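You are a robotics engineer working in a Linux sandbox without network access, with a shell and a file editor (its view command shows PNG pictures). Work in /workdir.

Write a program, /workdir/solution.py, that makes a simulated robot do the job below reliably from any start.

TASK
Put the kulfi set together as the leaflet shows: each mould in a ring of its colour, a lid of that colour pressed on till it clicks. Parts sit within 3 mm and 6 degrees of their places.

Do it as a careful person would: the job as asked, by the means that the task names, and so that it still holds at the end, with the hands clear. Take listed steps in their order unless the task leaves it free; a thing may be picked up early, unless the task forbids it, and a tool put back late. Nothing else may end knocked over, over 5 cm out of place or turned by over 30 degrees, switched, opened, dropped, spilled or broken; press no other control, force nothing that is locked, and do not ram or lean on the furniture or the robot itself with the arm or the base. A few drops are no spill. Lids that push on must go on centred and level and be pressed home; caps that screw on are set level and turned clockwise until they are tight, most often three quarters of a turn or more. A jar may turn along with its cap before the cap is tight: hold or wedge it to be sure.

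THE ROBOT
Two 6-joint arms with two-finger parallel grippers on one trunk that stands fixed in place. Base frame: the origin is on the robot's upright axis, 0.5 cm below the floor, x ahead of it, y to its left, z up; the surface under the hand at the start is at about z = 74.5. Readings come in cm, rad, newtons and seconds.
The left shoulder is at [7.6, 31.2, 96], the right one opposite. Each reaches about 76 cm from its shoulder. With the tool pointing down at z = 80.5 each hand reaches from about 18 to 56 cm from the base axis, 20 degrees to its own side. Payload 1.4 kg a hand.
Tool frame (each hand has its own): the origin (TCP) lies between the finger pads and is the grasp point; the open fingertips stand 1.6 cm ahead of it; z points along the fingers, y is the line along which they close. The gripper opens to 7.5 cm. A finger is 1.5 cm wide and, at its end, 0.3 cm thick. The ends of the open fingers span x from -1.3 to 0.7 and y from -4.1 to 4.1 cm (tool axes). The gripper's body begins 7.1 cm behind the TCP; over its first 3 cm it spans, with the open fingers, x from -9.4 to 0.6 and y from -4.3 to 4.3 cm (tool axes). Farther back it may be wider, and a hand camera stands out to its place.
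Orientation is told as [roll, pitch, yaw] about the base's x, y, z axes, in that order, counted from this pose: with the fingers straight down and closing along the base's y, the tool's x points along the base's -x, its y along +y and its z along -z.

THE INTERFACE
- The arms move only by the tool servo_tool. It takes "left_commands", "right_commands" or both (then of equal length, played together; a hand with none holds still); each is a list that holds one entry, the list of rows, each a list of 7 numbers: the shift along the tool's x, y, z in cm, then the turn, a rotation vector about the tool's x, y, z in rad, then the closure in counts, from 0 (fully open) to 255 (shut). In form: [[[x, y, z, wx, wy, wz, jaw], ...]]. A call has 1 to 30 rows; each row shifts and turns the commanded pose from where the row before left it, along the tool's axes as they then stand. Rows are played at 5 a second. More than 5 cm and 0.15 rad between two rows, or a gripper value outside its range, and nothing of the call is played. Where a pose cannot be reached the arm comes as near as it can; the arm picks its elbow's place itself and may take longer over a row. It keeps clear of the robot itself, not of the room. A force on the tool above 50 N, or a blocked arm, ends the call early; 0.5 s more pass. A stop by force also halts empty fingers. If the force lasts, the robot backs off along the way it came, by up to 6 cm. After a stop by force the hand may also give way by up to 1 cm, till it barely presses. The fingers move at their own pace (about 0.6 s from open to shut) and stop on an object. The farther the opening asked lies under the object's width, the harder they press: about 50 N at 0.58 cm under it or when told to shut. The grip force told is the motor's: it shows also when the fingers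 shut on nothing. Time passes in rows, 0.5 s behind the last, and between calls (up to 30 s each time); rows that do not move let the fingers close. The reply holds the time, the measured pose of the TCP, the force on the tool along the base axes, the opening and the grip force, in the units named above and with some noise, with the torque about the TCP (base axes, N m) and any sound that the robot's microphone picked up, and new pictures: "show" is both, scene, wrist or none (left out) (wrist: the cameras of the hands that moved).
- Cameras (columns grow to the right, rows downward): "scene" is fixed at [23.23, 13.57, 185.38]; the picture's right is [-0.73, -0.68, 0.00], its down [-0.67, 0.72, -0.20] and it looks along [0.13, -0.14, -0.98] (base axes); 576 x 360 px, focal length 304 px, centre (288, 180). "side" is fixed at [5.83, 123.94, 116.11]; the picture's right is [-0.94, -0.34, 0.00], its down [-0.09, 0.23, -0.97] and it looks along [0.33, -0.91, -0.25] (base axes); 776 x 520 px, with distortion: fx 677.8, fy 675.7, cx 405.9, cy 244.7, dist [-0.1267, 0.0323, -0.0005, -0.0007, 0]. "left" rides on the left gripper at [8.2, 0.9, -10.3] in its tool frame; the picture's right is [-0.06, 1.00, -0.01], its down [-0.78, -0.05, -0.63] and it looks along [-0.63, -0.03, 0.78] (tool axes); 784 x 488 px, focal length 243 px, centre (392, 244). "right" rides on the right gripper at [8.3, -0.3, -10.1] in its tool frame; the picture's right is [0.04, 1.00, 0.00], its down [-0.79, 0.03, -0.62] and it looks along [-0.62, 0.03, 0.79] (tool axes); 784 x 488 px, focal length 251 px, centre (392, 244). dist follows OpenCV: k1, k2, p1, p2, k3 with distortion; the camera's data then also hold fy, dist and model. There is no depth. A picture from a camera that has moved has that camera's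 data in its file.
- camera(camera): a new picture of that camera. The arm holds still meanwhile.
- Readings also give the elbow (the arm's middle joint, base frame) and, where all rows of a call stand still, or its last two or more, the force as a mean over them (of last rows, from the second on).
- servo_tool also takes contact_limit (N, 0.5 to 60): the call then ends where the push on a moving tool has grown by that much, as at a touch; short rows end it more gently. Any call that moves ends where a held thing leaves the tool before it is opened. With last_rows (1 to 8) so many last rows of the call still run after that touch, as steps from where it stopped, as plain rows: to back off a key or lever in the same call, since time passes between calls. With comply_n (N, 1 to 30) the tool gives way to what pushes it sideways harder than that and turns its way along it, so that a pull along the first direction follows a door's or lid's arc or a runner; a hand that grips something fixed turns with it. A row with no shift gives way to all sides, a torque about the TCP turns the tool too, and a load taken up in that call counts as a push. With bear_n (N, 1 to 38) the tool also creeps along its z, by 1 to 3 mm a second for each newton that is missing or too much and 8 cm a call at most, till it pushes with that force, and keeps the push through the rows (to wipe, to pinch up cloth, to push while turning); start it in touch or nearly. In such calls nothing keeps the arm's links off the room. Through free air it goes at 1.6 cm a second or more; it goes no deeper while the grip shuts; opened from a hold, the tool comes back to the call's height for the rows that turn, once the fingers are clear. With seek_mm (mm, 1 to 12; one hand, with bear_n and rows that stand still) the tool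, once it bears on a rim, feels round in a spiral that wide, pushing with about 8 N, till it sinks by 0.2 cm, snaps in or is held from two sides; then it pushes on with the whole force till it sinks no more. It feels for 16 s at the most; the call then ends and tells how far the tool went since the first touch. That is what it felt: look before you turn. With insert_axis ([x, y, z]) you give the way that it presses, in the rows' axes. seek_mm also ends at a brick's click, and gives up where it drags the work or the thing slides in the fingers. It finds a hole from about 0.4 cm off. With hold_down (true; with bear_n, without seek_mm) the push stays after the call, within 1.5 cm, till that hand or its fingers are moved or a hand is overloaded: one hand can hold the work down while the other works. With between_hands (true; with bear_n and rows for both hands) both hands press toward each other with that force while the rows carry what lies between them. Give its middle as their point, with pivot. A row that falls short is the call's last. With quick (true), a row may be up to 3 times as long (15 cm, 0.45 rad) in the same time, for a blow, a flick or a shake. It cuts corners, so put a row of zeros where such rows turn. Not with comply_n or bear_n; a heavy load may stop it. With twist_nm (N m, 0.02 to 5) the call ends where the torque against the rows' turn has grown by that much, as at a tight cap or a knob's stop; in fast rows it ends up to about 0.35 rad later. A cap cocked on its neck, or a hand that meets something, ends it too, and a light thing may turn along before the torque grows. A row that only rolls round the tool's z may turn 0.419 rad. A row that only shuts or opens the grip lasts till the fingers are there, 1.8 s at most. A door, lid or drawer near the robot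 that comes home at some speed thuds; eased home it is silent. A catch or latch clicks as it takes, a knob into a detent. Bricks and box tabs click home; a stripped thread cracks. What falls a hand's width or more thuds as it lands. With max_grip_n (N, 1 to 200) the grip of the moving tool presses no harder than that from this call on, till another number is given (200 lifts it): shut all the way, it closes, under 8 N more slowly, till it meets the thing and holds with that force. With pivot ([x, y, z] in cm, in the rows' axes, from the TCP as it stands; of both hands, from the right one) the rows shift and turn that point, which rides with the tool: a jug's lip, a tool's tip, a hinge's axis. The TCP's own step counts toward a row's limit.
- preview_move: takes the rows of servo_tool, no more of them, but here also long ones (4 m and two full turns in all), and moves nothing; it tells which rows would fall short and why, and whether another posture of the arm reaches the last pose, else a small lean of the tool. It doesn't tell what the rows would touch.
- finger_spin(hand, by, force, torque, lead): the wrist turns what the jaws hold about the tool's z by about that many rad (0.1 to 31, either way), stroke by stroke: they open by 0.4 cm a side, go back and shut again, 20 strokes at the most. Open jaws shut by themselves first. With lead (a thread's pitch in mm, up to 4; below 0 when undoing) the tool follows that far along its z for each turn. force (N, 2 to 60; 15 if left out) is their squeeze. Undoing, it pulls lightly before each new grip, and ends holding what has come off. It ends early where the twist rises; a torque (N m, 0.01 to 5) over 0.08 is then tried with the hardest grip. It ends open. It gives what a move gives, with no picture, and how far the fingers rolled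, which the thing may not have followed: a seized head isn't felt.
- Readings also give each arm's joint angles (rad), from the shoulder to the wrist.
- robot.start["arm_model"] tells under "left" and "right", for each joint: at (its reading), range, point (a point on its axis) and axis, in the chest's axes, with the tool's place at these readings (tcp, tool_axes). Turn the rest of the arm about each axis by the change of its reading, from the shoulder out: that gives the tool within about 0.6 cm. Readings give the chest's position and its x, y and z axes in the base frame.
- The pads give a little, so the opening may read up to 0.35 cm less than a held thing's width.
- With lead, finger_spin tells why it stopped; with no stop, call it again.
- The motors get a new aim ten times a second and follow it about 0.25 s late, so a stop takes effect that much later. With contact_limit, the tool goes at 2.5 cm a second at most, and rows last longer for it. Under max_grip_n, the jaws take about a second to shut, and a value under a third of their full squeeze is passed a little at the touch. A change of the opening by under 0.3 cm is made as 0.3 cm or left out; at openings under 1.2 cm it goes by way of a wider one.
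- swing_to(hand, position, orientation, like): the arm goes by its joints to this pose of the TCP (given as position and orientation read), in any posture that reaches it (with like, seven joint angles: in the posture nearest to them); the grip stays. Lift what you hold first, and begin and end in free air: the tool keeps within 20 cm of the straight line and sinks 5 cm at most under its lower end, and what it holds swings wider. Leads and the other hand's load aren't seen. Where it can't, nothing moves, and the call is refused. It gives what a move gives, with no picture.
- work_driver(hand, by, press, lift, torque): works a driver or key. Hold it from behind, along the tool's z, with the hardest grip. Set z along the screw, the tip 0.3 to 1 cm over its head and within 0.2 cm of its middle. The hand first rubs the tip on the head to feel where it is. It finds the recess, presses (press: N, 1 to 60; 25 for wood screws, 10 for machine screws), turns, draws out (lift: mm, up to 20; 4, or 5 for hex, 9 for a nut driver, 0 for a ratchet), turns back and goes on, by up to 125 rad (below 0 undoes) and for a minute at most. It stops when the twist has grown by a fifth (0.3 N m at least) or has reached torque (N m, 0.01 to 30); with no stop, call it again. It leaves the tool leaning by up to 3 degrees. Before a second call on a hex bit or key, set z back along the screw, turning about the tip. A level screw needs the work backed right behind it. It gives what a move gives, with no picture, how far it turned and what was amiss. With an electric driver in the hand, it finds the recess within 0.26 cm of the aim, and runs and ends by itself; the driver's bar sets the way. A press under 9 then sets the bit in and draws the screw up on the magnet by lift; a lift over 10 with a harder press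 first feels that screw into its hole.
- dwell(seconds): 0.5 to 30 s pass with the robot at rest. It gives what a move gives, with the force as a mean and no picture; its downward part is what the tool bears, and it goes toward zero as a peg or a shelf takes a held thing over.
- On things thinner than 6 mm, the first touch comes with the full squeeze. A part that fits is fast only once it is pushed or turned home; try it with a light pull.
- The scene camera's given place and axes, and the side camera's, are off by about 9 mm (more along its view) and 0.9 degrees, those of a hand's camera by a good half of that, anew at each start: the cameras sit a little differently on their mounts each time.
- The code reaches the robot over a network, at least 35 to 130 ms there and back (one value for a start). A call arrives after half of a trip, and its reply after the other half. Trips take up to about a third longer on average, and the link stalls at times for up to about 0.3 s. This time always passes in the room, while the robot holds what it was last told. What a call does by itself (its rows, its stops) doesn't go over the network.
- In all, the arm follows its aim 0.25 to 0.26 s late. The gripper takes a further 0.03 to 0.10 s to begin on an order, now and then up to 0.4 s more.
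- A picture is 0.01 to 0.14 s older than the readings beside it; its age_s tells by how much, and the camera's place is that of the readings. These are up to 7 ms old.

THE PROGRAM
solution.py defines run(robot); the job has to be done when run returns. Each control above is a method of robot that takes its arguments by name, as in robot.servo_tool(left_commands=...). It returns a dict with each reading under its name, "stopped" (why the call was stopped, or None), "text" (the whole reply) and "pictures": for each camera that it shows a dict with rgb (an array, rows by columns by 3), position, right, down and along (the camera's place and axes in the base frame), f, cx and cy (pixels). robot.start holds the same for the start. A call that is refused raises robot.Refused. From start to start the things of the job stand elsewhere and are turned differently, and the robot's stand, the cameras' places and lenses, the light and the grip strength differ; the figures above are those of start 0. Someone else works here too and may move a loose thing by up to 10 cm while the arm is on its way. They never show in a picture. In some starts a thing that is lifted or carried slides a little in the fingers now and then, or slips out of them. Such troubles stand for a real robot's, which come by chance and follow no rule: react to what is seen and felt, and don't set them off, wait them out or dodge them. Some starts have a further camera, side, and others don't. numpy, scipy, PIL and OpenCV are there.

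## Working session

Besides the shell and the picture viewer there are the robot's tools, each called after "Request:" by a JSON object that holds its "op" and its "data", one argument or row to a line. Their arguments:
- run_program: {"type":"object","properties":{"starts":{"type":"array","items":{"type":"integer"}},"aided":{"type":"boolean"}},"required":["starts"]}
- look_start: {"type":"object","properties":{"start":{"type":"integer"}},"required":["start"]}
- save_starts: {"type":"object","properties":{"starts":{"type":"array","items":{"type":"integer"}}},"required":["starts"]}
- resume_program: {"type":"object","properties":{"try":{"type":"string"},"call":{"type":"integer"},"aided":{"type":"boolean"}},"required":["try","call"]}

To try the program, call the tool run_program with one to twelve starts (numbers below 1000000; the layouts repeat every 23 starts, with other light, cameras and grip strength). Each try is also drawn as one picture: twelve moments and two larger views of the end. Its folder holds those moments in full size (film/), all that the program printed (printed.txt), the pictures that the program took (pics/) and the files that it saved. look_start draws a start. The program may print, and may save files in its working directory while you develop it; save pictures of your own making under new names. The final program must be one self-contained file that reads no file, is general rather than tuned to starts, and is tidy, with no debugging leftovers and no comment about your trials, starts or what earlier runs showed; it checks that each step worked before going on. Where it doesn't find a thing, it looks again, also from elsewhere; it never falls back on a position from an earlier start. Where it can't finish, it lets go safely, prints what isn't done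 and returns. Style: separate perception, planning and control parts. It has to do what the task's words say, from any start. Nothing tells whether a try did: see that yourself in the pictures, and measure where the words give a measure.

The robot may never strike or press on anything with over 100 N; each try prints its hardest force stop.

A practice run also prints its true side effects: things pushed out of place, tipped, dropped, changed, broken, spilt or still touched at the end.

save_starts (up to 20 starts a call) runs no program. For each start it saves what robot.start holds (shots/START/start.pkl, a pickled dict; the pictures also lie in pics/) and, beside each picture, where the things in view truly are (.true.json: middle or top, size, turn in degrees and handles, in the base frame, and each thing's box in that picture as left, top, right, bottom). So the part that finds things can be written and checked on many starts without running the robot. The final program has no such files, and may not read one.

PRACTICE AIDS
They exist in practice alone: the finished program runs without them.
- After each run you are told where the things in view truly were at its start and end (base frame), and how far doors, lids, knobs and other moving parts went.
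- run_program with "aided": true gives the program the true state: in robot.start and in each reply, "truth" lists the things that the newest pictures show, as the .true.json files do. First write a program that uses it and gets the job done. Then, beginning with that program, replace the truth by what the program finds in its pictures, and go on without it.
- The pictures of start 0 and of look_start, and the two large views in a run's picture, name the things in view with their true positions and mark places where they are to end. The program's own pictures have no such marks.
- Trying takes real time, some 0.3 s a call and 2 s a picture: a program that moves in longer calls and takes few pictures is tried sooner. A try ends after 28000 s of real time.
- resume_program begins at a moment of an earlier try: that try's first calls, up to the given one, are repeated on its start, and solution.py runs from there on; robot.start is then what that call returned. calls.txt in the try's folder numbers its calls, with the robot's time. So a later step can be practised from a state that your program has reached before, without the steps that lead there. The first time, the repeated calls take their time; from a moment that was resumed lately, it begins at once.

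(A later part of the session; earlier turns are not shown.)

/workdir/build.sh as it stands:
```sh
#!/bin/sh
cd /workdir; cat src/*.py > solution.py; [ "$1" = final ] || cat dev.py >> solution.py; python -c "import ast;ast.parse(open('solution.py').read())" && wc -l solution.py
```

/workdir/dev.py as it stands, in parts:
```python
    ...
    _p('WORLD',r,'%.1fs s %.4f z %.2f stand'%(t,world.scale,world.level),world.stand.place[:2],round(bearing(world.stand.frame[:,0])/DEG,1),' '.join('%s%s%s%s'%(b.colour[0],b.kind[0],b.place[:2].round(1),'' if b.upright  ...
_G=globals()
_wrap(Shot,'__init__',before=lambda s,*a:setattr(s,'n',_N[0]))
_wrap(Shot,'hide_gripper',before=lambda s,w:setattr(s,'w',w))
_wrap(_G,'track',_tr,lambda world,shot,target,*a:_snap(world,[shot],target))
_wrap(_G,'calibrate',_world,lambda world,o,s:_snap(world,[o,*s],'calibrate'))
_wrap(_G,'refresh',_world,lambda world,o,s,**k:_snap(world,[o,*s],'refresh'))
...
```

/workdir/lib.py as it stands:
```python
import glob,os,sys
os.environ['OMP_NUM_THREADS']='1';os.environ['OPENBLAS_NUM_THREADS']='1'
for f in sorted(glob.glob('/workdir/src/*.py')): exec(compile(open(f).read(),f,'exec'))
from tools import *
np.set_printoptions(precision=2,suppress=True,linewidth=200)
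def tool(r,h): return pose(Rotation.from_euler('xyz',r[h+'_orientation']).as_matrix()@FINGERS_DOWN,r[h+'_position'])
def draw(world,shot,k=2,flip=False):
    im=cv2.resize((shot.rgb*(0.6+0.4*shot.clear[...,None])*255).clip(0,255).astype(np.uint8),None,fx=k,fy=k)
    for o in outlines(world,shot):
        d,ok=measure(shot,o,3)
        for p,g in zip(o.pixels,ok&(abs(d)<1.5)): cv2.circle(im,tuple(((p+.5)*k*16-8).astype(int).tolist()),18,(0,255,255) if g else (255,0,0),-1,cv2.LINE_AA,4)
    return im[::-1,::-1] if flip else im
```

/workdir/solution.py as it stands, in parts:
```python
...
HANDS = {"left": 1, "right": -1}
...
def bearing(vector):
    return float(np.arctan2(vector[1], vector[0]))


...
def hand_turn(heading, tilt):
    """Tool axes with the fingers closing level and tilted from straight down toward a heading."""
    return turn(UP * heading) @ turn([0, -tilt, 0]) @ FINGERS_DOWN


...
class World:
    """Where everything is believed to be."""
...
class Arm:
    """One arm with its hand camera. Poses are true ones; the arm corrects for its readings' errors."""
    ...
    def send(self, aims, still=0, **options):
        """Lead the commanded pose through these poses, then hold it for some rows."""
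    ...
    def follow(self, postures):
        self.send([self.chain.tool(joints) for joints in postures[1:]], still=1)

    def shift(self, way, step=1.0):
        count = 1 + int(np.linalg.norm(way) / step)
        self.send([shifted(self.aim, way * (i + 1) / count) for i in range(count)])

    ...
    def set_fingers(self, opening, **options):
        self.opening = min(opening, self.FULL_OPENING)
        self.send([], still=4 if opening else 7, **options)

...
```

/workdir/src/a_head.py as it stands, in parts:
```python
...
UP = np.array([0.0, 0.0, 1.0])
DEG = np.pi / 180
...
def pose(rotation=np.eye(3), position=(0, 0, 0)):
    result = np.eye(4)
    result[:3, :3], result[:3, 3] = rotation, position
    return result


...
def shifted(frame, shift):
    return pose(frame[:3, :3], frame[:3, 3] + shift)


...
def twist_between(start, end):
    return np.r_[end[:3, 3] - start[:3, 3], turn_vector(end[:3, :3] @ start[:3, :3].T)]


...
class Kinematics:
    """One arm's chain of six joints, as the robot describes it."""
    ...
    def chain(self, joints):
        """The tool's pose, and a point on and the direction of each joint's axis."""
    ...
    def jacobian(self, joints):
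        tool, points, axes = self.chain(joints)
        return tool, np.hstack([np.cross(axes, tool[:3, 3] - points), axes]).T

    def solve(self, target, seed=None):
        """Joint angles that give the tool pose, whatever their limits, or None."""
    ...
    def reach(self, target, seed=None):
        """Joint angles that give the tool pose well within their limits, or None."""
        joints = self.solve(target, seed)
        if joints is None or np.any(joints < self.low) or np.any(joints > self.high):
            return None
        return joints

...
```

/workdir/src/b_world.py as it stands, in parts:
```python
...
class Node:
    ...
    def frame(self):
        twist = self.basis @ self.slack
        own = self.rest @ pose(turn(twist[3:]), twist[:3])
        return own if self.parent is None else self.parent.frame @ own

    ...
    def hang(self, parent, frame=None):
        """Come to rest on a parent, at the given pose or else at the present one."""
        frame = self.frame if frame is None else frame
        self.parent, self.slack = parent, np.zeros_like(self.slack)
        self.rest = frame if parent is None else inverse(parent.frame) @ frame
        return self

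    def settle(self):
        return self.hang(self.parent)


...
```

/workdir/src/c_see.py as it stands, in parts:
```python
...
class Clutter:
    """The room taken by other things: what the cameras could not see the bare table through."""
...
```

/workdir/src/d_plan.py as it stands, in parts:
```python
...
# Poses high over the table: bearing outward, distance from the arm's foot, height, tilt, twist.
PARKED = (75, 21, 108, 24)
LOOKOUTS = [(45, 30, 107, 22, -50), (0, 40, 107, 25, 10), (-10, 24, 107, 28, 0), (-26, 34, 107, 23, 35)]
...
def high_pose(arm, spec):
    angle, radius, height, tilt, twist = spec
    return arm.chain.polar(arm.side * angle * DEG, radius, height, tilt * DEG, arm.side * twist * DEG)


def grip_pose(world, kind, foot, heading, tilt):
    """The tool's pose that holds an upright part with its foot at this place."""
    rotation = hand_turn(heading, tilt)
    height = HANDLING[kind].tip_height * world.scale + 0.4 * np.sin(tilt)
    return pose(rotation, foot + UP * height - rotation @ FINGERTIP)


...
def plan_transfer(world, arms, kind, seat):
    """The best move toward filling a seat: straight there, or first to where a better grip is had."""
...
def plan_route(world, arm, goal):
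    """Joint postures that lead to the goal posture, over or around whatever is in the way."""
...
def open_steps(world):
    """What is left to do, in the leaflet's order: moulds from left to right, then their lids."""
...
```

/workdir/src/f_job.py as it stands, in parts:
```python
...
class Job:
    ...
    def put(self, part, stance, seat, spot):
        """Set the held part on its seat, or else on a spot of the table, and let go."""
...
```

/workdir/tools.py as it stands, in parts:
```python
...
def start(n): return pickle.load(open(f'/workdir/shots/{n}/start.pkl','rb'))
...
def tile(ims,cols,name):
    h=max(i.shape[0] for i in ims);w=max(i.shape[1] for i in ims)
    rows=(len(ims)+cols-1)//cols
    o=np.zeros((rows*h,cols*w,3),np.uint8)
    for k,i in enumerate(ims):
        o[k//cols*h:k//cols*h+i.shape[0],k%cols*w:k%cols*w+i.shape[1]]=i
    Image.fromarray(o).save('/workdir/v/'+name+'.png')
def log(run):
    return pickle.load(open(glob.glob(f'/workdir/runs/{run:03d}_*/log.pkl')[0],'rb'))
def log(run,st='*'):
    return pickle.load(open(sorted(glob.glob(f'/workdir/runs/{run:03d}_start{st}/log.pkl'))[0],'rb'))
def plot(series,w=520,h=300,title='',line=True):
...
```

```bash
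cd /workdir && sed -i 's/^PARKED = (75, 21, 108, 24)/PARKED = (75, 21, 108, 24, 0)/' src/d_plan.py && cat > exp/p1.py <<'E'
import sys; sys.path[:0]=['/workdir']
from lib import *
import time,types
for st,W,shots in pickle.load(open('/tmp/cal.pkl','rb'))[int(sys.argv[1])::2]:
    S=log(8,st)[0][2];J=Job(types.SimpleNamespace(start=S));W.clutter=Clutter(W,shots[0],shots[1:]);W.table.settle()
    for a,s in zip(J.arms,(shots[1],shots[5])):
        a.model.slack[:]=s.carrier.parent.slack;a.model.slack[6:9]*=-1;a.mount=s.mount
        assert all(a.chain.reach(high_pose(a,x)) is not None for x in LOOKOUTS+[PARKED])
    o=[];t=time.time()
    while open_steps(W):
        kind,seat=open_steps(W)[0];T=plan_transfer(W,J.arms,kind,seat)
        if T is None: o.append('FAIL');break
        a=T.take.arm
        o.append('%s%s%.0f:%.1f/%.1f%s'%(kind[0],a.hand[0].upper(),T.take.tilt/DEG,T.take.cost,T.put.cost,'' if T.spot is None else '>'))
        if len(o)==1: R=plan_route(W,a,a.reach(shifted(grip_pose(W,kind,T.part.place,T.take.heading,T.take.tilt),7*UP)))
        if T.spot is None: T.part.hang(seat,seat.frame@W.seat(kind));T.part.clicked=True
        else: T.part.hang(W.table,pose(position=T.spot))
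    print(st,'%.0fs'%(time.time()-t),' '.join(o))
E
python exp/p1.py 0 > o1 2>&1 & python exp/p1.py 1 > o2 2>&1; wait; cat o1 o2
```

```text
1 9s mL26:0.1/0.3 mL32:0.4/0.3 mR26:0.1/0.1 mR37:0.6/0.7 mL20:0.0/0.5 mR32:0.3/0.4 lL26:0.1/0.1 lR37:0.6/1.4 lL20:0.0/0.0 lR26:0.1/0.1 lR20:0.0/0.0 lL42:1.2/1.0
8 11s mL20:0.0/0.0 mR26:0.1/0.1 mL26:0.1/0.2 mR26:0.1/0.5 mL32:0.3/3.0 mL26:0.1/0.7 lL20:0.0/0.0 lR26:0.2/0.1 lL26:0.2/0.1 lL20:0.4/0.0 lL37:0.8/0.9 lR32:0.9/0.3
11 10s mL26:0.1/0.1 mR42:1.0/1.0 mR37:0.6/0.6 mL42:3.8/1.4 mL26:0.1/0.5 mR26:0.5/0.1 lL20:0.0/0.0 lR42:1.1/1.1 lL37:0.7/0.6 lR32:0.3/0.3 lL26:0.1/0.1 lL20:0.0/0.0
21 11s mL20:0.0/0.0 mR32:0.3/0.3 mL20:0.0/0.2 mL50:2.3/2.5 mR20:0.0/0.2 mR46:4.3/1.4 lL20:0.0/0.0 lR20:0.0/0.0 lR26:0.1/0.1 lR20:0.0/0.0 lL26:0.1/0.2 lL42:1.1/1.0
5 11s mL20:0.0/0.0 mL46:1.7/1.4 mL32:0.3/0.7 mR32:0.3/0.3 mL20:0.0/0.0 mL20:0.0/0.0 lL20:0.0/0.0 lL32:0.3/0.3 lL20:0.0/0.0 lR46:2.0/1.4 lL20:0.0/0.0 lR20:0.0/0.0
10 9s mL20:0.0/0.0 mR37:1.1/0.6 mL20:0.0/0.0 mL32:0.3/0.5 mR20:0.0/0.2 mR32:0.3/0.3 lL20:0.0/0.0 lL20:0.0/0.0 lL26:0.1/0.1 lR37:0.6/0.6 lR20:0.2/0.0 lL32:0.3/0.3
15 16s mL37:0.6/0.6 mR46:1.5/1.4 mL20:0.0/0.4 mR32:0.3/0.4 mR26:0.1/0.1 mL26:0.1/0.6 lR20:0.0/0.0> lL26:0.1/0.1 lR46:2.5/1.5 lL20:0.0/0.0 lL20:0.4/0.0 lL20:0.1/0.0 lR20:0.0/0.0
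25 10s mL32:0.9/0.3 mR26:0.1/0.1 mL20:0.0/0.0 mR26:0.1/0.2 mL20:0.0/0.0 mR37:0.6/0.7 lL20:0.0/0.0 lL14:0.2/0.1 lL26:0.1/0.1 lR26:0.1/0.1 lL20:0.0/0.0 lR26:0.1/0.1
```

```bash
cd /workdir && ./build.sh
```

```text
1539 solution.py
```

Request:
{"op": "run_program", "data": {
  "starts": [0],
  "aided": true
}}

```text
start 0: the program ran to its end; ended at 43 s after 24 calls; force stops 0; side effects: none; picture: runs/010_start0/film.png
truly, at the start (base frame, cm): kulfi stand middle [50.8, 5.4, 76.6], turned -86.0 degrees; kulfi mould middle [63.3, -14.9, 78.7], turned 100.0 degrees; kulfi mould middle [64.4, 31.8, 78.7], turned 120.0 degrees; kulfi mould middle [51.2, -21.7, 78.7], turned 114.0 degrees; kulfi mould middle [58.9, -21.0, 78.7], turned 69.0 degrees; kulfi mould middle [62.3, 23.8, 78.7], turned 85.0 degrees; kulfi mould middle [44.6, 25.0, 78.7], turned 123.0 degrees; mould lid middle [43.7, -29.5, 75.8], turned 100.0 degrees; mould lid middle [44.1, 46.7, 75.8], turned 37.0 degrees; mould lid middle [60.5, -27.4, 75.8], turned 92.0 degrees; mould lid middle [58.6, 40.1, 75.8], turned 72.0 degrees; mould lid middle [50.5, -13.3, 75.8], turned 58.0 degrees; mould lid middle [54.1, 27.9, 75.8], turned 119.0 degrees; canister middle [34.2, -46.9, 82.7], turned -122.0 degrees; dark green bottle middle [67.1, -47.6, 87.1], turned -164.0 degrees
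truly, at the end (base frame, cm): kulfi stand middle [50.8, 5.4, 76.6], turned -86.0 degrees; kulfi mould middle [63.3, -14.9, 78.7], turned 100.0 degrees; kulfi mould middle [64.4, 31.8, 78.7], turned 120.0 degrees; kulfi mould middle [51.2, -21.7, 78.7], turned 114.0 degrees; kulfi mould middle [58.9, -21.0, 78.7], turned 69.0 degrees; kulfi mould middle [62.3, 23.8, 78.7], turned 85.0 degrees; kulfi mould middle [44.6, 25.0, 78.7], turned 123.0 degrees; mould lid middle [43.7, -29.5, 75.8], turned 100.0 degrees; mould lid middle [44.1, 46.7, 75.8], turned 37.0 degrees; mould lid middle [60.5, -27.4, 75.8], turned 92.0 degrees; mould lid middle [58.6, 40.1, 75.8], turned 72.0 degrees; mould lid middle [50.5, -13.3, 75.8], turned 58.0 degrees; mould lid middle [54.1, 27.9, 75.8], turned 119.0 degrees; canister middle [34.2, -46.9, 82.7], turned -122.0 degrees
>
    _wrap(_G,'calibrate',_world,lambda world,o,s:_snap(world,[o,*s],'calibrate'))
                                                 ~~~~~^^^^^^^^^^^^^^^^^^^^^^^^^^
  File "solution.py", line 1507, in _snap
    _S.append((_N[0],pickle.dumps((world,[(s.carrier,s.mount,s.focal,s.n,getattr(s,'w',None)) for s in shots],extra,_last.get('truth')))));world.clutter=c
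                     ~~~~~~~~~~~~^^^^^^^^^^^^^^^^^^^^^^^^^^^^^^^^^^^^^^^^^^^^^^^^^^^^^^^^^^^^^^^^^^^^^^^^^^^^^^^^^^^^^^^^^^^^^^^^^^^^^^^
_pickle.PicklingError: Can't pickle <class '<run_path>.World'>: import of module '<run_path>' failed

calls 24 cpu 1
```

```bash
cd /workdir && python - <<'E'
s=open('dev.py').read()
s=s.replace("_G=globals()\n","_G=globals()\nimport sys,types\n_m=sys.modules['lib']=types.ModuleType('lib')\nfor _c in (World,Node,Body): _c.__module__='lib';setattr(_m,_c.__name__,_c)\n")
open('dev.py','w').write(s)
E
./build.sh; cat runs/010_start0/trace.txt | head -16 | cut -c1-170; ls runs/010_start0/pics | head -20; head -12 runs/010_start0/calls.txt | cut -c1-150
```

```text
1542 solution.py
   1       mv l 2 [ 25.56  47.02 100.84] lag [-0.02  0.02 -0.16] F [-1.3, -0.8, -1.8] w 7.5 0.0 t 1.0   
   2       mv l 12 [ 21.84  43.64 107.95] lag [-0.01 -0.15 -0.05] F [0.9, -0.3, 0.5] w 7.5 0.1 t 4.2   
   3       mv l 9 [ 11.28  50.22 107.89] lag [-0.16 -0.07 -0.11] F [1.4, 0.3, 0.9] w 7.5 0.0 t 6.5   
   4       mv r 2 [ 26.84 -45.29 100.7 ] lag [-0.02  0.13 -0.3 ] F [-1.9, 1.5, -2.8] w 7.5 0.1 t 7.5   
   5       mv r 11 [ 22.89 -42.37 107.93] lag [-0.02  0.04 -0.07] F [1.6, -0.3, 1.9] w 7.5 0.3 t 10.2   
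   6       mv r 10 [ 11.41 -49.99 108.07] lag [-0.    0.29  0.07] F [0.1, -1.4, 1.5] w 7.5 0.2 t 12.8   
   8       mv l 19 [ 27.05  51.44 106.99] lag [-0.17  0.22 -0.01] F [-1.1, -2.9, -3.0] w 7.5 0.1 t 17.2   
  10       mv l 15 [ 45.47  30.04 107.14] lag [-0.53  0.03  0.14] F [-1.1, 1.0, -0.2] w 7.5 0.1 t 20.8   
  12       mv l 9 [ 29.5   26.03 107.02] lag [-0.14  0.19  0.02] F [0.7, -0.5, 0.6] w 7.5 0.0 t 23.2   
  14       mv l 8 [ 36.48  15.23 107.06] lag [-0.08  0.13  0.06] F [-0.3, 1.5, -2.7] w 7.5 0.0 t 25.6   
  16       mv l 21 [ 11.41  50.42 107.93] lag [-0.03  0.13 -0.07] F [1.9, 0.9, 0.8] w 7.5 0.0 t 30.4   
  17       mv r 19 [ 26.99 -51.26 107.06] lag [-0.2  -0.05  0.06] F [-0.4, -0.9, -0.1] w 7.5 0.1 t 34.8   
  19       mv r 14 [ 45.31 -29.97 106.95] lag [-0.67  0.02 -0.05] F [-2.9, 0.4, -1.4] w 7.5 0.0 t 38.2   
  21       mv r 9 [ 29.57 -25.94 106.87] lag [-0.04 -0.12 -0.13] F [1.7, -0.2, 1.2] w 7.5 0.0 t 40.6   
  23       mv r 8 [ 36.39 -15.02 107.02] lag [-0.15  0.07  0.02] F [0.4, 0.0, -1.5] w 7.5 0.1 t 42.9   
  24 Traceback (most recent call last):
000_left.json
000_left.png
000_right.json
000_right.png
000_scene.json
000_scene.png
000_side.json
000_side.png
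009_scene.json
009_scene.png
011_left.json
011_left.png
014_left.json
014_left.png
016_left.json
016_left.png
018_left.json
018_left.png
022_right.json
022_right.png
1 1.0 s servo_tool
2 4.2 s servo_tool
3 6.5 s servo_tool
4 7.5 s servo_tool
5 10.2 s servo_tool
6 12.8 s servo_tool
7 12.8 s camera
8 17.2 s servo_tool
9 17.2 s camera
10 20.8 s servo_tool
11 20.9 s camera
12 23.2 s servo_tool
```

Request:
{"op": "run_program", "data": {
  "starts": [0],
  "aided": true
}}

```text
start 0: the program ran to its end; ended at 695 s after 542 calls; force stops 0; side effects: none; picture: runs/011_start0/film.png
truly, at the start (base frame, cm): kulfi stand middle [50.8, 5.4, 76.6], turned -86.0 degrees; kulfi mould middle [63.3, -14.9, 78.7], turned 100.0 degrees; kulfi mould middle [64.4, 31.8, 78.7], turned 120.0 degrees; kulfi mould middle [51.2, -21.7, 78.7], turned 114.0 degrees; kulfi mould middle [58.9, -21.0, 78.7], turned 69.0 degrees; kulfi mould middle [62.3, 23.8, 78.7], turned 85.0 degrees; kulfi mould middle [44.6, 25.0, 78.7], turned 123.0 degrees; mould lid middle [43.7, -29.5, 75.8], turned 100.0 degrees; mould lid middle [44.1, 46.7, 75.8], turned 37.0 degrees; mould lid middle [60.5, -27.4, 75.8], turned 92.0 degrees; mould lid middle [58.6, 40.1, 75.8], turned 72.0 degrees; mould lid middle [50.5, -13.3, 75.8], turned 58.0 degrees; mould lid middle [54.1, 27.9, 75.8], turned 119.0 degrees; canister middle [34.2, -46.9, 82.7], turned -122.0 degrees; dark green bottle middle [67.1, -47.6, 87.1], turned -164.0 degrees
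truly, at the end (base frame, cm): kulfi stand middle [50.8, 5.4, 76.6], turned -86.0 degrees; kulfi mould middle [47.0, 11.8, 79.4], turned 132.0 degrees; kulfi mould middle [53.7, 12.3, 79.4], turned 98.0 degrees; kulfi mould middle [54.3, 5.5, 79.6], turned 140.0 degrees; kulfi mould middle [47.5, 5.1, 79.4], turned 110.0 degrees; kulfi mould middle [48.0, -1.5, 79.4], turned 55.0 degrees; kulfi mould middle [54.6, -0.9, 79.4], turned 59.0 degrees; mould lid middle [47.0, 11.8, 84.1], turned 148.0 degrees; mould lid middle [53.7, 12.3, 84.1], turned -7.0 degrees; mould lid middle [47.5, 5.1, 84.1], turned 128.0 degrees; mould lid middle [55.2, 4.9, 84.2], turned 35.0 degrees; mould lid middle [48.0, -1.5, 84.1], turned 74.0 degrees; mould lid middle [54.6, -0.9, 84.1], turned 89.0 degrees; canister middle [34.2, -46.9, 82.7], turned -122.0 degrees
calls 542 cpu 32
```

```bash
cd /workdir; grep -v ' mv ' runs/011_start0/trace.txt | tr -s ' ' | awk 'NR<=19 || (NR>=104 && NR<=175)' | cut -c1-190
```

```text
 24 WORLD True 2.6s s 0.9428 z 74.44 stand [50.8 5.63] -85.4 pm[62.1 24. ] yl[43.8 46.7] yl[ 44.1 -29.3] gl[58.3 40.2] pl[ 50.6 -13. ] pm[44.4 25.1] pl[54. 28.] ym[64.1 31.9] gm[ 51.4 -21.5]
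 24 PLAN 1.0s yellow mould [64.12 31.95] left t32 h2 c0.3 -> left t32 h-20 c0.3 None
 27 track cam [ 0.02 -0.04 0.05 0.3 0.17 -0.04] tgt [64.17 31.97 74.44] [ 85. 102.] [ 85. 102.]
 32 glide [-0.06 0.03 -0.07 0.06 0.23 0.36]
 33 track cam [ 0.02 -0.08 0.08 0.03 0.1 -0.07] tgt [64.1 31.98 74.44] [ 98. 117.] [ 98. 117.]
 42 glide [ 0.04 0.03 0.3 -0.33 0.87 0.24]
 47 track cam [0.04 0.03 0.08 0.03 0.17 0.01] tgt [53.58 12.46 74.44] [78. 78.] [407. 407.] load [2.69 0.05 5.87] 35.2 [86. 86.] tilt 2.0 1
 51 glide [-0.05 0.06 0.04 -0.37 -0.17 0.18]
 52 track cam [0.02 0.09 0.07 0.02 0.28 0.13] tgt [53.62 12.49 74.44] [60. 60.] [447. 447.] load [2.61 0.05 5.97] 33.0 [64. 64.] tilt 1.9 2
 60 glide [0.04 0.02 0.04 0.05 1.81 0.32]
 63 track cam [0.07 0.07 0.16 0.07 0.3 0.09] tgt [53.63 12.51 75.05] [51. 52.] [476. 477.] lean [-0.08 0.13 0.07]
 63 PLAN 1.2s yellow mould [ 63.44 -14.54] right t32 h15 c7.3 -> right t32 h46 c0.4 None
 68 track cam [ 0.07 0.14 0.26 0.16 0.54 -0.13] tgt [ 63.33 -14.53 74.44] [ 68. 109.] [ 68. 109.]
 73 glide [-0.05 -0.03 -0.05 0.42 -0.95 0.09]
 74 track cam [ 0.02 0.19 0.28 0.16 0.62 -0.28] tgt [ 63.39 -14.55 74.44] [ 90. 120.] [ 90. 120.]
 82 glide [ 0.11 0.03 0.23 0.43 -0.33 -0.09]
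 87 track cam [ 0.16 -0.23 0.44 0.34 0.95 -0.19] tgt [46.97 11.92 74.44] [80. 80.] [351. 351.] load [2.66 0.01 6.22] 31.4 [62. 68.] tilt 0.2 1
 92 glide [-0.01 -0.12 -0.05 0.27 -0.23 -0.17]
 93 track cam [ 0.17 -0.19 0.42 0.29 0.95 -0.23] tgt [46.93 11.94 74.44] [64. 64.] [422. 422.] load [2.54 0.01 6.33] 30.1 [47. 49.] tilt 1.0 1
 429 glide [-0.09 -0.03 -0.03 1.35 -0.81 0.19]
 430 track cam [ 0.01 -0.09 0.45 0.62 1.02 -0.04] tgt [47.42 5.46 75.14] [14. 14.] [351. 377.] lean [ 0.01 0.15 -0.64] load [0.48 0.04 3.02] 25.0 [20. 20.] tilt 0.6 1 REFUTED green lid [ 1. 
 437 glide [0.04 0.01 0.03 0.22 0.33 0.46]
 438 !! None snap
 442 press 16 True
 445 track cam [-0.08 -0.03 0.43 0.59 0.92 0.1 ] tgt [47.44 5.53 82.51] [28. 29.] [331. 366.] lean [-0.04 -0.09 -0.17] REFUTED green lid [ 6. 35.]
 445 PLAN 1.2s pink lid [53.85 27.94] left t32 h-2 c0.4 -> left t32 h-32 c0.3 None
 449 track cam [-0.03 -0.15 0.04 -0.08 -0.01 0.19] tgt [53.84 28.07 74.44] [67. 68.] [67. 68.]
 454 glide [ 0.05 -0.04 0.05 -0.02 -0.2 0.39]
 455 track cam [-0.02 -0.16 -0.05 0.06 0.3 0.28] tgt [53.79 28.13 74.44] [75. 75.] [75. 75.]
 466 glide [ 0.05 -0.01 0.18 0.02 -0.74 0.42]
 470 track cam [0.2 0.06 0.07 0.07 0.04 0.07] tgt [54.62 -0.69 75.08] [34. 34.] [291. 345.] lean [-0.05 0.36 -0.18] load [ 0.5 -0.01 2.8 ] 31.3 [42. 48.] tilt 1.8 2 REFUTED green lid [ 6. 60
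 476 glide [ 0.04 0.01 0.11 -0.53 -0.67 0.19]
 477 track cam [0.16 0.07 0.05 0.15 0.12 0.07] tgt [54.65 -0.72 75.14] [25. 25.] [345. 390.] lean [0.02 0.09 0.02] load [ 0.52 -0. 2.78] 31.3 [30. 34.] tilt 1.0 1
 483 glide [-0.07 0.04 -0.04 -0.06 -0.21 0.35]
 484 !! None snap
 488 press 16 True
 491 track cam [ 0.21 0.05 0.07 0.1 -0.05 -0.03] tgt [54.66 -0.68 82.64] [44. 44.] [243. 278.] lean [0.02 0.09 0.02]
 491 PLAN 0.8s pink lid [ 50.66 -13.1 ] right t20 h21 c0.0 -> right t20 h34 c0.0 None
 496 track cam [-0.17 -0.03 0.2 0.25 0.55 0.1 ] tgt [ 50.47 -13.03 74.44] [71. 72.] [71. 72.] REFUTED green lid [ 4. 40.]
 501 glide [-0.02 0.01 -0.05 -0.15 0.12 0.04]
 502 track cam [-0.12 0.09 0.15 0.26 0.39 -0.04] tgt [ 50.44 -13.08 74.44] [75. 76.] [75. 76.] REFUTED green lid [ 3. 21.]
 507 glide [ 0.04 0.07 0.01 0. 0.22 -0.16]
 511 track cam [-0.07 -0.06 0.32 0.36 0.65 -0.08] tgt [47.93 -1.27 75.12] [17. 17.] [256. 270.] lean [-0.01 -0.2 0.33] load [0.28 0.03 3.02] 19.5 [29. 29.] tilt 1.6 2
 516 glide [ 0.07 -0.1 0.13 0.33 -0.93 -0.29]
 517 track cam [-0.02 -0.08 0.25 0.5 0.75 -0.04] tgt [47.81 -1.26 75.13] [11. 11.] [269. 287.] lean [ 0. -0. 0.31] load [0.37 0.01 2.89] 19.9 [21. 21.] tilt 1.5 1
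 532 glide [-0.09 -0.04 -0.06 -0.51 0.97 -0.05]
 533 !! None snap
 537 press 16 True
 540 track cam [ 0.07 -0.01 0.36 0.27 0.72 -0.1 ] tgt [47.71 -1.32 82.61] [26. 26.] [255. 274.] lean [0.01 0.13 0.02]
```

View /workdir/runs/011_start0/film.png

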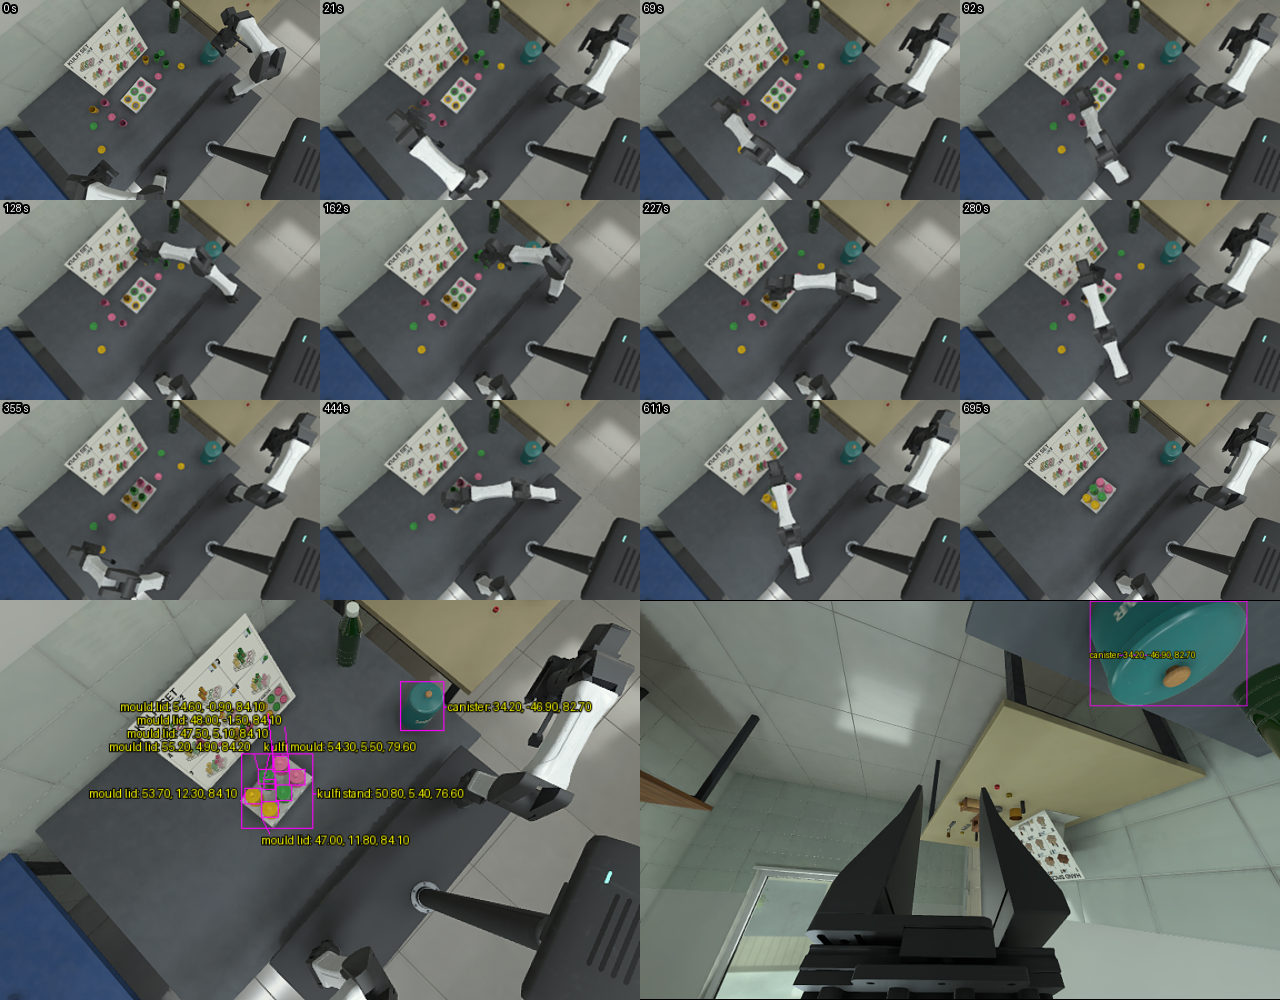

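```bash
cd /workdir && grep -n 'PLAN.*lid' runs/011_start0/trace.txt | cut -c1-120; awk '$1>=380 && $1<=400' runs/011_start0/trace.txt | tr -s ' ' | cut -c1-170; awk '$1>=436 && $1<=444' runs/011_start0/trace.txt | tr -s ' ' | cut -c1-170; ls -l --time-style=full-iso runs/011_start0 | cut -c24-
```

```text
287: 264 PLAN 1.2s yellow lid [43.83 46.71] left t20 h24 c0.0 -> left t20 h-20 c0.0 None
345: 315 PLAN 0.7s yellow lid [ 44.1  -29.25] right t32 h1 c0.4 -> right t32 h46 c0.8 None
392: 355 PLAN 1.0s green lid [58.3  40.16] left t26 h11 c0.1 -> left t26 h-27 c0.1 None
447: 403 PLAN 0.6s green lid [ 60.86 -27.09] right t26 h3 c0.2 -> right t26 h41 c0.1 None
496: 445 PLAN 1.2s pink lid [53.85 27.94] left t32 h-2 c0.4 -> left t32 h-32 c0.3 None
549: 491 PLAN 0.8s pink lid [ 50.66 -13.1 ] right t20 h21 c0.0 -> right t20 h34 c0.0 None
 380 mv l 1 [53.43 5.82 87.86] lag [-1.37 0.6 -2.61] F [1.7, -1.1, 0.1] w 1.3 36.8 t 494.3 
 381 mv l 1 [53.43 5.83 87.83] lag [-1.54 0.67 -2.75] F [-2.1, 0.9, -0.9] w 1.3 37.4 t 495.1 
 382 mv l 1 [53.88 5.59 88.5 ] lag [-1.25 0.5 -2.21] F [-3.1, 0.7, -0.4] w 1.3 37.2 t 495.8 
 383 mv l 1 [53.75 5.63 88.09] lag [-1.21 0.44 -2.1 ] F [3.1, -1.5, 0.8] w 1.3 37.1 t 496.6 
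 384 mv l 1 [53.53 5.75 87.6 ] lag [-1.35 0.48 -2.44] F [1.8, 0.6, 0.3] w 1.3 37.4 t 497.4 
 385 mv l 1 [53.54 5.77 87.61] lag [-1.42 0.51 -2.8 ] F [-1.8, 0.9, -0.5] w 1.3 37.3 t 498.1 
 386 mv l 1 [53.95 5.61 88.41] lag [-1.1 0.38 -2.36] F [-3.3, 2.0, -1.0] w 1.3 37.3 t 498.8 
 387 mv l 1 [53.59 5.75 87.77] lag [-1.23 0.42 -2.56] F [2.1, 1.0, 0.4] w 1.3 36.5 t 499.6 
 387 glide [ 0.06 -0.02 0.2 -0.59 -0.93 -0.12]
 388 track cam [ 0.11 -0.01 0.12 -0.04 0.14 0.03] tgt [54.15 5.87 75.13] [18. 19.] [461. 463.] lean [ 0.01 -0.63 0.46] load [ 0.55 -0.01 2.94] 26.8 [29. 33.] tilt 0.7 0
 389 mv l 1 [53.65 5.75 87.66] lag [-1.31 0.47 -2.2 ] F [2.0, -0.6, 0.7] w 1.3 37.8 t 500.5 
 390 mv l 1 [53.79 5.69 87.59] lag [-1.27 0.45 -1.83] F [2.1, -0.9, 0.6] w 1.3 37.2 t 501.3 
 391 mv l 1 [53.71 5.68 87.18] lag [-1.34 0.44 -1.81] F [0.1, 0.3, 0.2] w 1.3 37.2 t 502.0 
 392 mv l 1 [53.75 5.69 87.03] lag [-1.35 0.44 -1.66] F [2.5, -1.7, 1.0] w 1.3 37.1 t 502.8 
 393 mv l 1 [53.76 5.72 86.76] lag [-1.36 0.47 -1.63] F [3.5, -1.3, 1.2] w 1.3 37.6 t 503.6 
 394 mv l 1 [53.8 5.66 86.66] lag [-1.33 0.43 -1.43] F [1.7, 0.1, 2.6] w 1.3 37.0 t 504.4 
 395 mv l 1 [53.74 5.66 86.26] lag [-1.37 0.4 -1.53] F [0.0, 0.0, 0.9] w 1.3 37.3 t 505.1 
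 395 glide [ 0.03 0.03 -0.07 0.06 0.2 -0.04]
 396 mv l 8 [54.49 5.32 85.89] lag [-0.62 0.06 -1.9 ] F [-1.5, 0.4, 12.4] w 1.3 37.4 t 507.3 snap {'bear_n': 16}
 396 !! None snap
 397 mv l 1 [54.52 5.35 85.94] lag [-0.59 0.09 -2.45] F [-1.6, 2.1, 10.0] w 1.3 37.2 t 508.0 
 398 mv l 1 [54.53 5.39 85.96] lag [-0.58 0.13 -3.03] F [-3.6, 2.6, 6.8] w 1.3 37.6 t 508.8 
 399 mv l 1 [54.49 5.34 86. ] lag [-0.62 0.08 -3.59] F [-5.3, 3.0, 3.0] w 1.3 37.9 t 509.5 
 400 mv l 1 [54.44 5.37 86.15] lag [-0.67 0.11 -4.04] F [-3.7, 1.7, 0.8] w 1.3 37.7 t 510.3 
 400 press 16 True
 436 mv r 1 [46.98 4.67 86.32] lag [-0.17 -0.6 -1.53] F [1.5, 1.4, 0.6] w 1.31 33.7 t 560.5 
 437 mv r 1 [46.9 4.6 85.86] lag [-0.21 -0.63 -1.69] F [3.3, 2.4, 0.6] w 1.31 33.9 t 561.3 
 437 glide [0.04 0.01 0.03 0.22 0.33 0.46]
 438 mv r 8 [47.43 5.11 85.52] lag [ 0.32 -0.12 -2.03] F [0.8, 0.4, 9.6] w 1.31 33.7 t 563.4 snap {'bear_n': 16}
 438 !! None snap
 439 mv r 1 [47.42 5.12 85.55] lag [ 0.31 -0.11 -2.6 ] F [0.4, -1.8, 7.6] w 1.31 33.8 t 564.2 
 440 mv r 1 [47.41 5.1 85.59] lag [ 0.3 -0.13 -3.16] F [-0.3, -1.2, 6.3] w 1.31 33.1 t 564.9 
 441 mv r 1 [47.42 5.09 85.62] lag [ 0.31 -0.14 -3.73] F [-1.2, -0.7, 3.6] w 1.31 33.8 t 565.7 
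 442 mv r 1 [47.48 5.03 85.69] lag [ 0.37 -0.2 -4.26] F [-2.9, -3.5, 0.2] w 1.31 33.4 t 566.4 
 442 press 16 True
 443 mv r 4 [47.15 4.97 85.67] lag [-0.33 -0.06 -0.82] F [-2.4, -2.4, 0.2] w 3.71 0.0 t 568.0 
 444 mv r 8 [47.24 4.99 92.59] lag [-0.24 -0.04 -0.9 ] F [-3.7, -4.4, -1.2] w 3.71 0.1 t 570.1 

t   12015 1970-01-01 00:00:00.000000000 +0000 calls.txt
t    4096 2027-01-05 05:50:57.710922312 +0000 film
t 1439283 1970-01-01 00:00:00.000000000 +0000 film.png
t    4096 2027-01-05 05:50:37.951336684 +0000 pics
t      17 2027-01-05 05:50:42.666921677 +0000 printed.txt
t 1130076 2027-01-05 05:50:42.670320589 +0000 snaps.pkl
t   70672 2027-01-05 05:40:29.756359379 +0000 solution.py
t   60988 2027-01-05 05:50:42.670166569 +0000 trace.txt
```

```bash
cd /workdir && awk '($1>=27 && $1<=60) || ($1>=372 && $1<=380)' runs/011_start0/trace.txt | grep -v track | tr -s ' ' | sed 's/ w .*//' | cut -c1-100; cat > exp/e7.py <<'E'

import pickle
def run(robot):
    D=[]
    for hand,s in HANDS.items():
        a=Arm(robot,hand);W=World()
        def go(T):a.follow(plan_route(W,a,a.chain.reach(T)))
        a.shift(4*UP);go(high_pose(a,LOOKOUTS[2]));a.set_fingers(0)
        for p,t,w in(((32,10*s),14,0),((34,-5*s),26,0),((34,-15*s),37,0),((34,-5*s),26,40)):
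            p=np.array([*p,77.5]);T=pose(hand_turn(bearing(p-a.chain.foot)+s*w*DEG,t*DEG),p)
            go(shifted(T,14*UP));go(shifted(T,2*UP));o=[]
            for i in range(22):
                r=a.send([shifted(a.aim,-.5*UP)],still=2)
                o.append((a.aim,a.read,a.joints,r[hand+'_mean force'],r[hand+'_wrist_torque']))
                if o[-1][3][2]>20:break
            D.append((hand,o));a.shift(16*UP)
        go(high_pose(a,LOOKOUTS[2]));go(high_pose(a,PARKED))
    pickle.dump(D,open('log.pkl','wb'))
E
cat src/[a-e]*.py exp/e7.py > solution.py
```

```text
 28 mv l 2 [64.22 31.72 88.09] lag [0.03 0.14 0.73] F [4.7, 0.5, 1.0]
 29 mv l 1 [63.73 31.69 86.49] lag [-0.1 0.15 -0.16] F [6.1, 0.4, 0.1]
 30 mv l 1 [63.75 31.69 86.03] lag [-0.1 0.17 -0.02] F [1.8, 1.1, 0.5]
 31 mv l 1 [63.79 31.7 85.93] lag [-0.06 0.19 0.2 ] F [-2.1, -0.4, -0.1]
 32 mv l 1 [63.81 31.64 85.78] lag [-0.01 0.16 0.27] F [0.8, 0.8, 1.1]
 32 glide [-0.06 0.03 -0.07 0.06 0.23 0.36]
 34 mv l 1 [63.76 31.68 84.84] lag [0.05 0.14 0.44] F [4.9, 0.1, 1.0]
 35 mv l 1 [63.48 31.63 83.84] lag [-0.15 0.06 0.27] F [1.9, 1.0, -0.4]
 36 mv l 1 [63.7 31.65 83.86] lag [-0.07 0.01 0.82] F [-1.7, 0.4, 1.8]
 37 mv l 1 [63.86 31.74 83.54] lag [0.12 0.05 1.03] F [1.6, 0.4, 0.9]
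 38 mv l 1 [63.61 31.67 82.86] lag [0.03 0. 0.78] F [-4.1, 0.7, 0.5]
 39 mv l 1 [63.62 31.74 82.55] lag [-0. 0.04 0.82] F [-2.4, -0.4, 0.8]
 40 mv l 1 [63.77 31.7 82.35] lag [0.12 0.02 0.97] F [-2.6, -0.2, 0.3]
 41 mv l 1 [63.79 31.71 82.18] lag [0.22 0.01 1.07] F [0.3, 1.0, 0.9]
 42 mv l 1 [63.62 31.69 81.79] lag [ 0.15 -0.01 0.83] F [1.3, -0.8, 0.7]
 42 glide [ 0.04 0.03 0.3 -0.33 0.87 0.24]
 43 mv l 7 [63.53 31.73 81.47] lag [0.06 0.03 0.51] F [-1.3, -0.9, 0.6]
 44 mv l 8 [63.21 31.78 86.39] lag [-0.26 0.08 -1.57] F [1.2, 0.1, -0.5]
 45 mv l 30 [47.01 20.27 95.11] lag [-5.85 7.86 4.52] F [-2.8, 0.7, -1.5]
 46 mv l 7 [52.92 12.55 91.47] lag [0.06 0.14 0.88] F [0.2, 0.4, 1.1]
 48 mv l 2 [52.71 12.56 88.28] lag [0.02 0.25 0.53] F [0.7, 0.0, 1.5]
 49 mv l 1 [52.84 12.47 87.82] lag [0.13 0.25 0.67] F [0.1, -0.7, 1.1]
 50 mv l 1 [52.75 12.5 87.16] lag [0.12 0.29 0.61] F [1.0, -0.4, 0.3]
 51 mv l 1 [52.78 12.39 86.8 ] lag [0.17 0.22 0.58] F [2.6, 0.1, 1.2]
 51 glide [-0.05 0.06 0.04 -0.37 -0.17 0.18]
 53 mv l 1 [52.79 12.4 85.42] lag [0.11 0.22 0.57] F [0.1, 0.4, 0.7]
 54 mv l 1 [52.89 12.4 84.45] lag [0.15 0.21 0.55] F [-0.3, 0.2, 1.3]
 55 mv l 1 [52.82 12.4 83.85] lag [0.1 0.21 0.61] F [0.0, -0.6, 0.0]
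 56 mv l 1 [52.92 12.39 83.34] lag [0.16 0.2 0.58] F [-0.1, -0.4, 1.3]
 57 mv l 1 [52.88 12.4 83.02] lag [0.16 0.2 0.59] F [1.9, -0.3, 0.7]
 58 mv l 1 [52.87 12.4 82.8 ] lag [0.16 0.2 0.67] F [0.0, 0.7, -0.1]
 59 mv l 1 [52.85 12.41 82.53] lag [0.15 0.21 0.7 ] F [-0.2, -1.1, 1.5]
 60 mv l 1 [52.83 12.38 82.2 ] lag [0.11 0.19 0.66] F [-0.6, 0.0, 0.3]
 60 glide [0.04 0.02 0.04 0.05 1.81 0.32]
 372 mv l 7 [57.87 39.93 77.74] lag [-2.1 1.17 -1. ] F [0.1, -0.3, 1.1]
 373 mv l 7 [57.95 39.7 81.87] lag [-2.02 0.94 -2.87] F [4.8, 0.8, -1.1]
 374 mv l 30 [ 53.73 5.85 106.78] lag [ 0.33 0.01 14.37] F [-1.9, 0.5, -0.3]
 375 mv l 9 [52.47 6.3 90.61] lag [-0.93 0.46 -1.8 ] F [-3.0, 1.4, -0.3]
 377 mv l 2 [53.28 5.95 88.99] lag [-1.33 0.67 -3.28] F [-0.5, 0.6, -0.7]
 378 mv l 1 [53.52 5.77 89.08] lag [-1.37 0.65 -2.59] F [2.6, -0.8, 0.4]
 379 mv l 1 [53.89 5.57 89.14] lag [-1.1 0.47 -1.93] F [0.8, 0.3, 1.2]
 380 mv l 1 [53.43 5.82 87.86] lag [-1.37 0.6 -2.61] F [1.7, -1.1, 0.1]
```

Request:
{"op": "run_program", "data": {
  "starts": [0],
  "aided": true
}}

```text
start 0: the program ran to its end; ended at 235 s after 152 calls; force stops 0; side effects: none; picture: runs/012_start0/film.png
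truly, at the start (base frame, cm): kulfi stand middle [50.8, 5.4, 76.6], turned -86.0 degrees; kulfi mould middle [63.3, -14.9, 78.7], turned 100.0 degrees; kulfi mould middle [64.4, 31.8, 78.7], turned 120.0 degrees; kulfi mould middle [51.2, -21.7, 78.7], turned 114.0 degrees; kulfi mould middle [58.9, -21.0, 78.7], turned 69.0 degrees; kulfi mould middle [62.3, 23.8, 78.7], turned 85.0 degrees; kulfi mould middle [44.6, 25.0, 78.7], turned 123.0 degrees; mould lid middle [43.7, -29.5, 75.8], turned 100.0 degrees; mould lid middle [44.1, 46.7, 75.8], turned 37.0 degrees; mould lid middle [60.5, -27.4, 75.8], turned 92.0 degrees; mould lid middle [58.6, 40.1, 75.8], turned 72.0 degrees; mould lid middle [50.5, -13.3, 75.8], turned 58.0 degrees; mould lid middle [54.1, 27.9, 75.8], turned 119.0 degrees; canister middle [34.2, -46.9, 82.7], turned -122.0 degrees; dark green bottle middle [67.1, -47.6, 87.1], turned -164.0 degrees
truly, at the end (base frame, cm): kulfi stand middle [50.8, 5.4, 76.6], turned -86.0 degrees; kulfi mould middle [63.3, -14.9, 78.7], turned 100.0 degrees; kulfi mould middle [64.4, 31.8, 78.7], turned 120.0 degrees; kulfi mould middle [51.2, -21.7, 78.7], turned 114.0 degrees; kulfi mould middle [58.9, -21.0, 78.7], turned 69.0 degrees; kulfi mould middle [62.3, 23.8, 78.7], turned 85.0 degrees; kulfi mould middle [44.6, 25.0, 78.7], turned 123.0 degrees; mould lid middle [43.7, -29.5, 75.8], turned 100.0 degrees; mould lid middle [44.1, 46.7, 75.8], turned 37.0 degrees; mould lid middle [60.5, -27.4, 75.8], turned 92.0 degrees; mould lid middle [58.6, 40.1, 75.8], turned 72.0 degrees; mould lid middle [50.5, -13.3, 75.8], turned 58.0 degrees; mould lid middle [54.1, 27.9, 75.8], turned 119.0 degrees; canister middle [34.2, -46.9, 82.7], turned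 -122.0 degrees
```

```bash
cd /workdir && cat > exp/k1.py <<'E'
import sys; sys.path[:0]=['/workdir']
from lib import *
D=log(12);S=start(0);P=[[] for _ in range(6)]
for hand,o in D:
    K=Kinematics(S,hand);X=[];Y=[]
    for aim,read,q,F,M in o:
        qr=K.solve(read,q);qa=K.solve(aim,q);J=K.jacobian(qr)[1]
        X.append((qr-qa)/DEG);Y.append(J[:3].T@F/100+J[3:].T@M)
    X=np.array(X);Y=np.array(Y)
    for j in range(6):P[j].append((X[:,j],Y[:,j]))
    print(hand,len(o),'moved',twist_between(o[7][1],o[-1][1])/([1]*3+[DEG]*3),o[7][3],o[-1][3],[round(np.polyfit(X[-8:,j]*DEG,Y[-8:,j],1)[0]) for j in(1,2,3)])
tile([plot(p,400,240,'j%d'%j) for j,p in enumerate(P)],3,'a')
E
python exp/k1.py
```

```text
left 12 moved [ 0.   -0.02 -0.11  0.04 -0.03  0.01] [-0.2, 1.21, 5.42] [-4.27, 4.65, 22.38] [75, 87, 16]
left 14 moved [-0.04 -0.04 -0.18 -0.04 -0.04 -0.11] [-0.87, 1.8, 5.16] [-6.08, 8.31, 21.61] [76, 79, 14]
left 16 moved [ 0.23 -0.44 -0.27 -0.83 -0.52 -0.  ] [-0.38, 1.37, 2.69] [-8.28, 13.17, 22.06] [84, 94, 16]
left 14 moved [-0.02  0.   -0.17  0.1  -0.02  0.05] [-0.59, 0.4, 4.87] [-7.06, 6.62, 20.13] [74, 76, 15]
right 12 moved [ 0.   0.  -0.1  0.   0.   0. ] [0.08, -0.67, 3.75] [-4.63, -3.54, 20.92] [75, 82, 17]
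right 15 moved [ 0.03  0.08 -0.28  0.21 -0.1   0.03] [0.2, 0.19, 1.1] [-7.22, -9.65, 22.43] [76, 114, 15]
right 19 moved [ 1.07  1.65 -0.46  3.99 -2.49 -0.08] [0.17, -0.42, 1.06] [-7.9, -12.2, 20.13] [76, 54, 20]
right 16 moved [ 0.01  0.   -0.2  -0.15 -0.03  0.27] [-0.52, -0.46, 2.64] [-8.15, -6.63, 23.4] [77, 166, 13]
```

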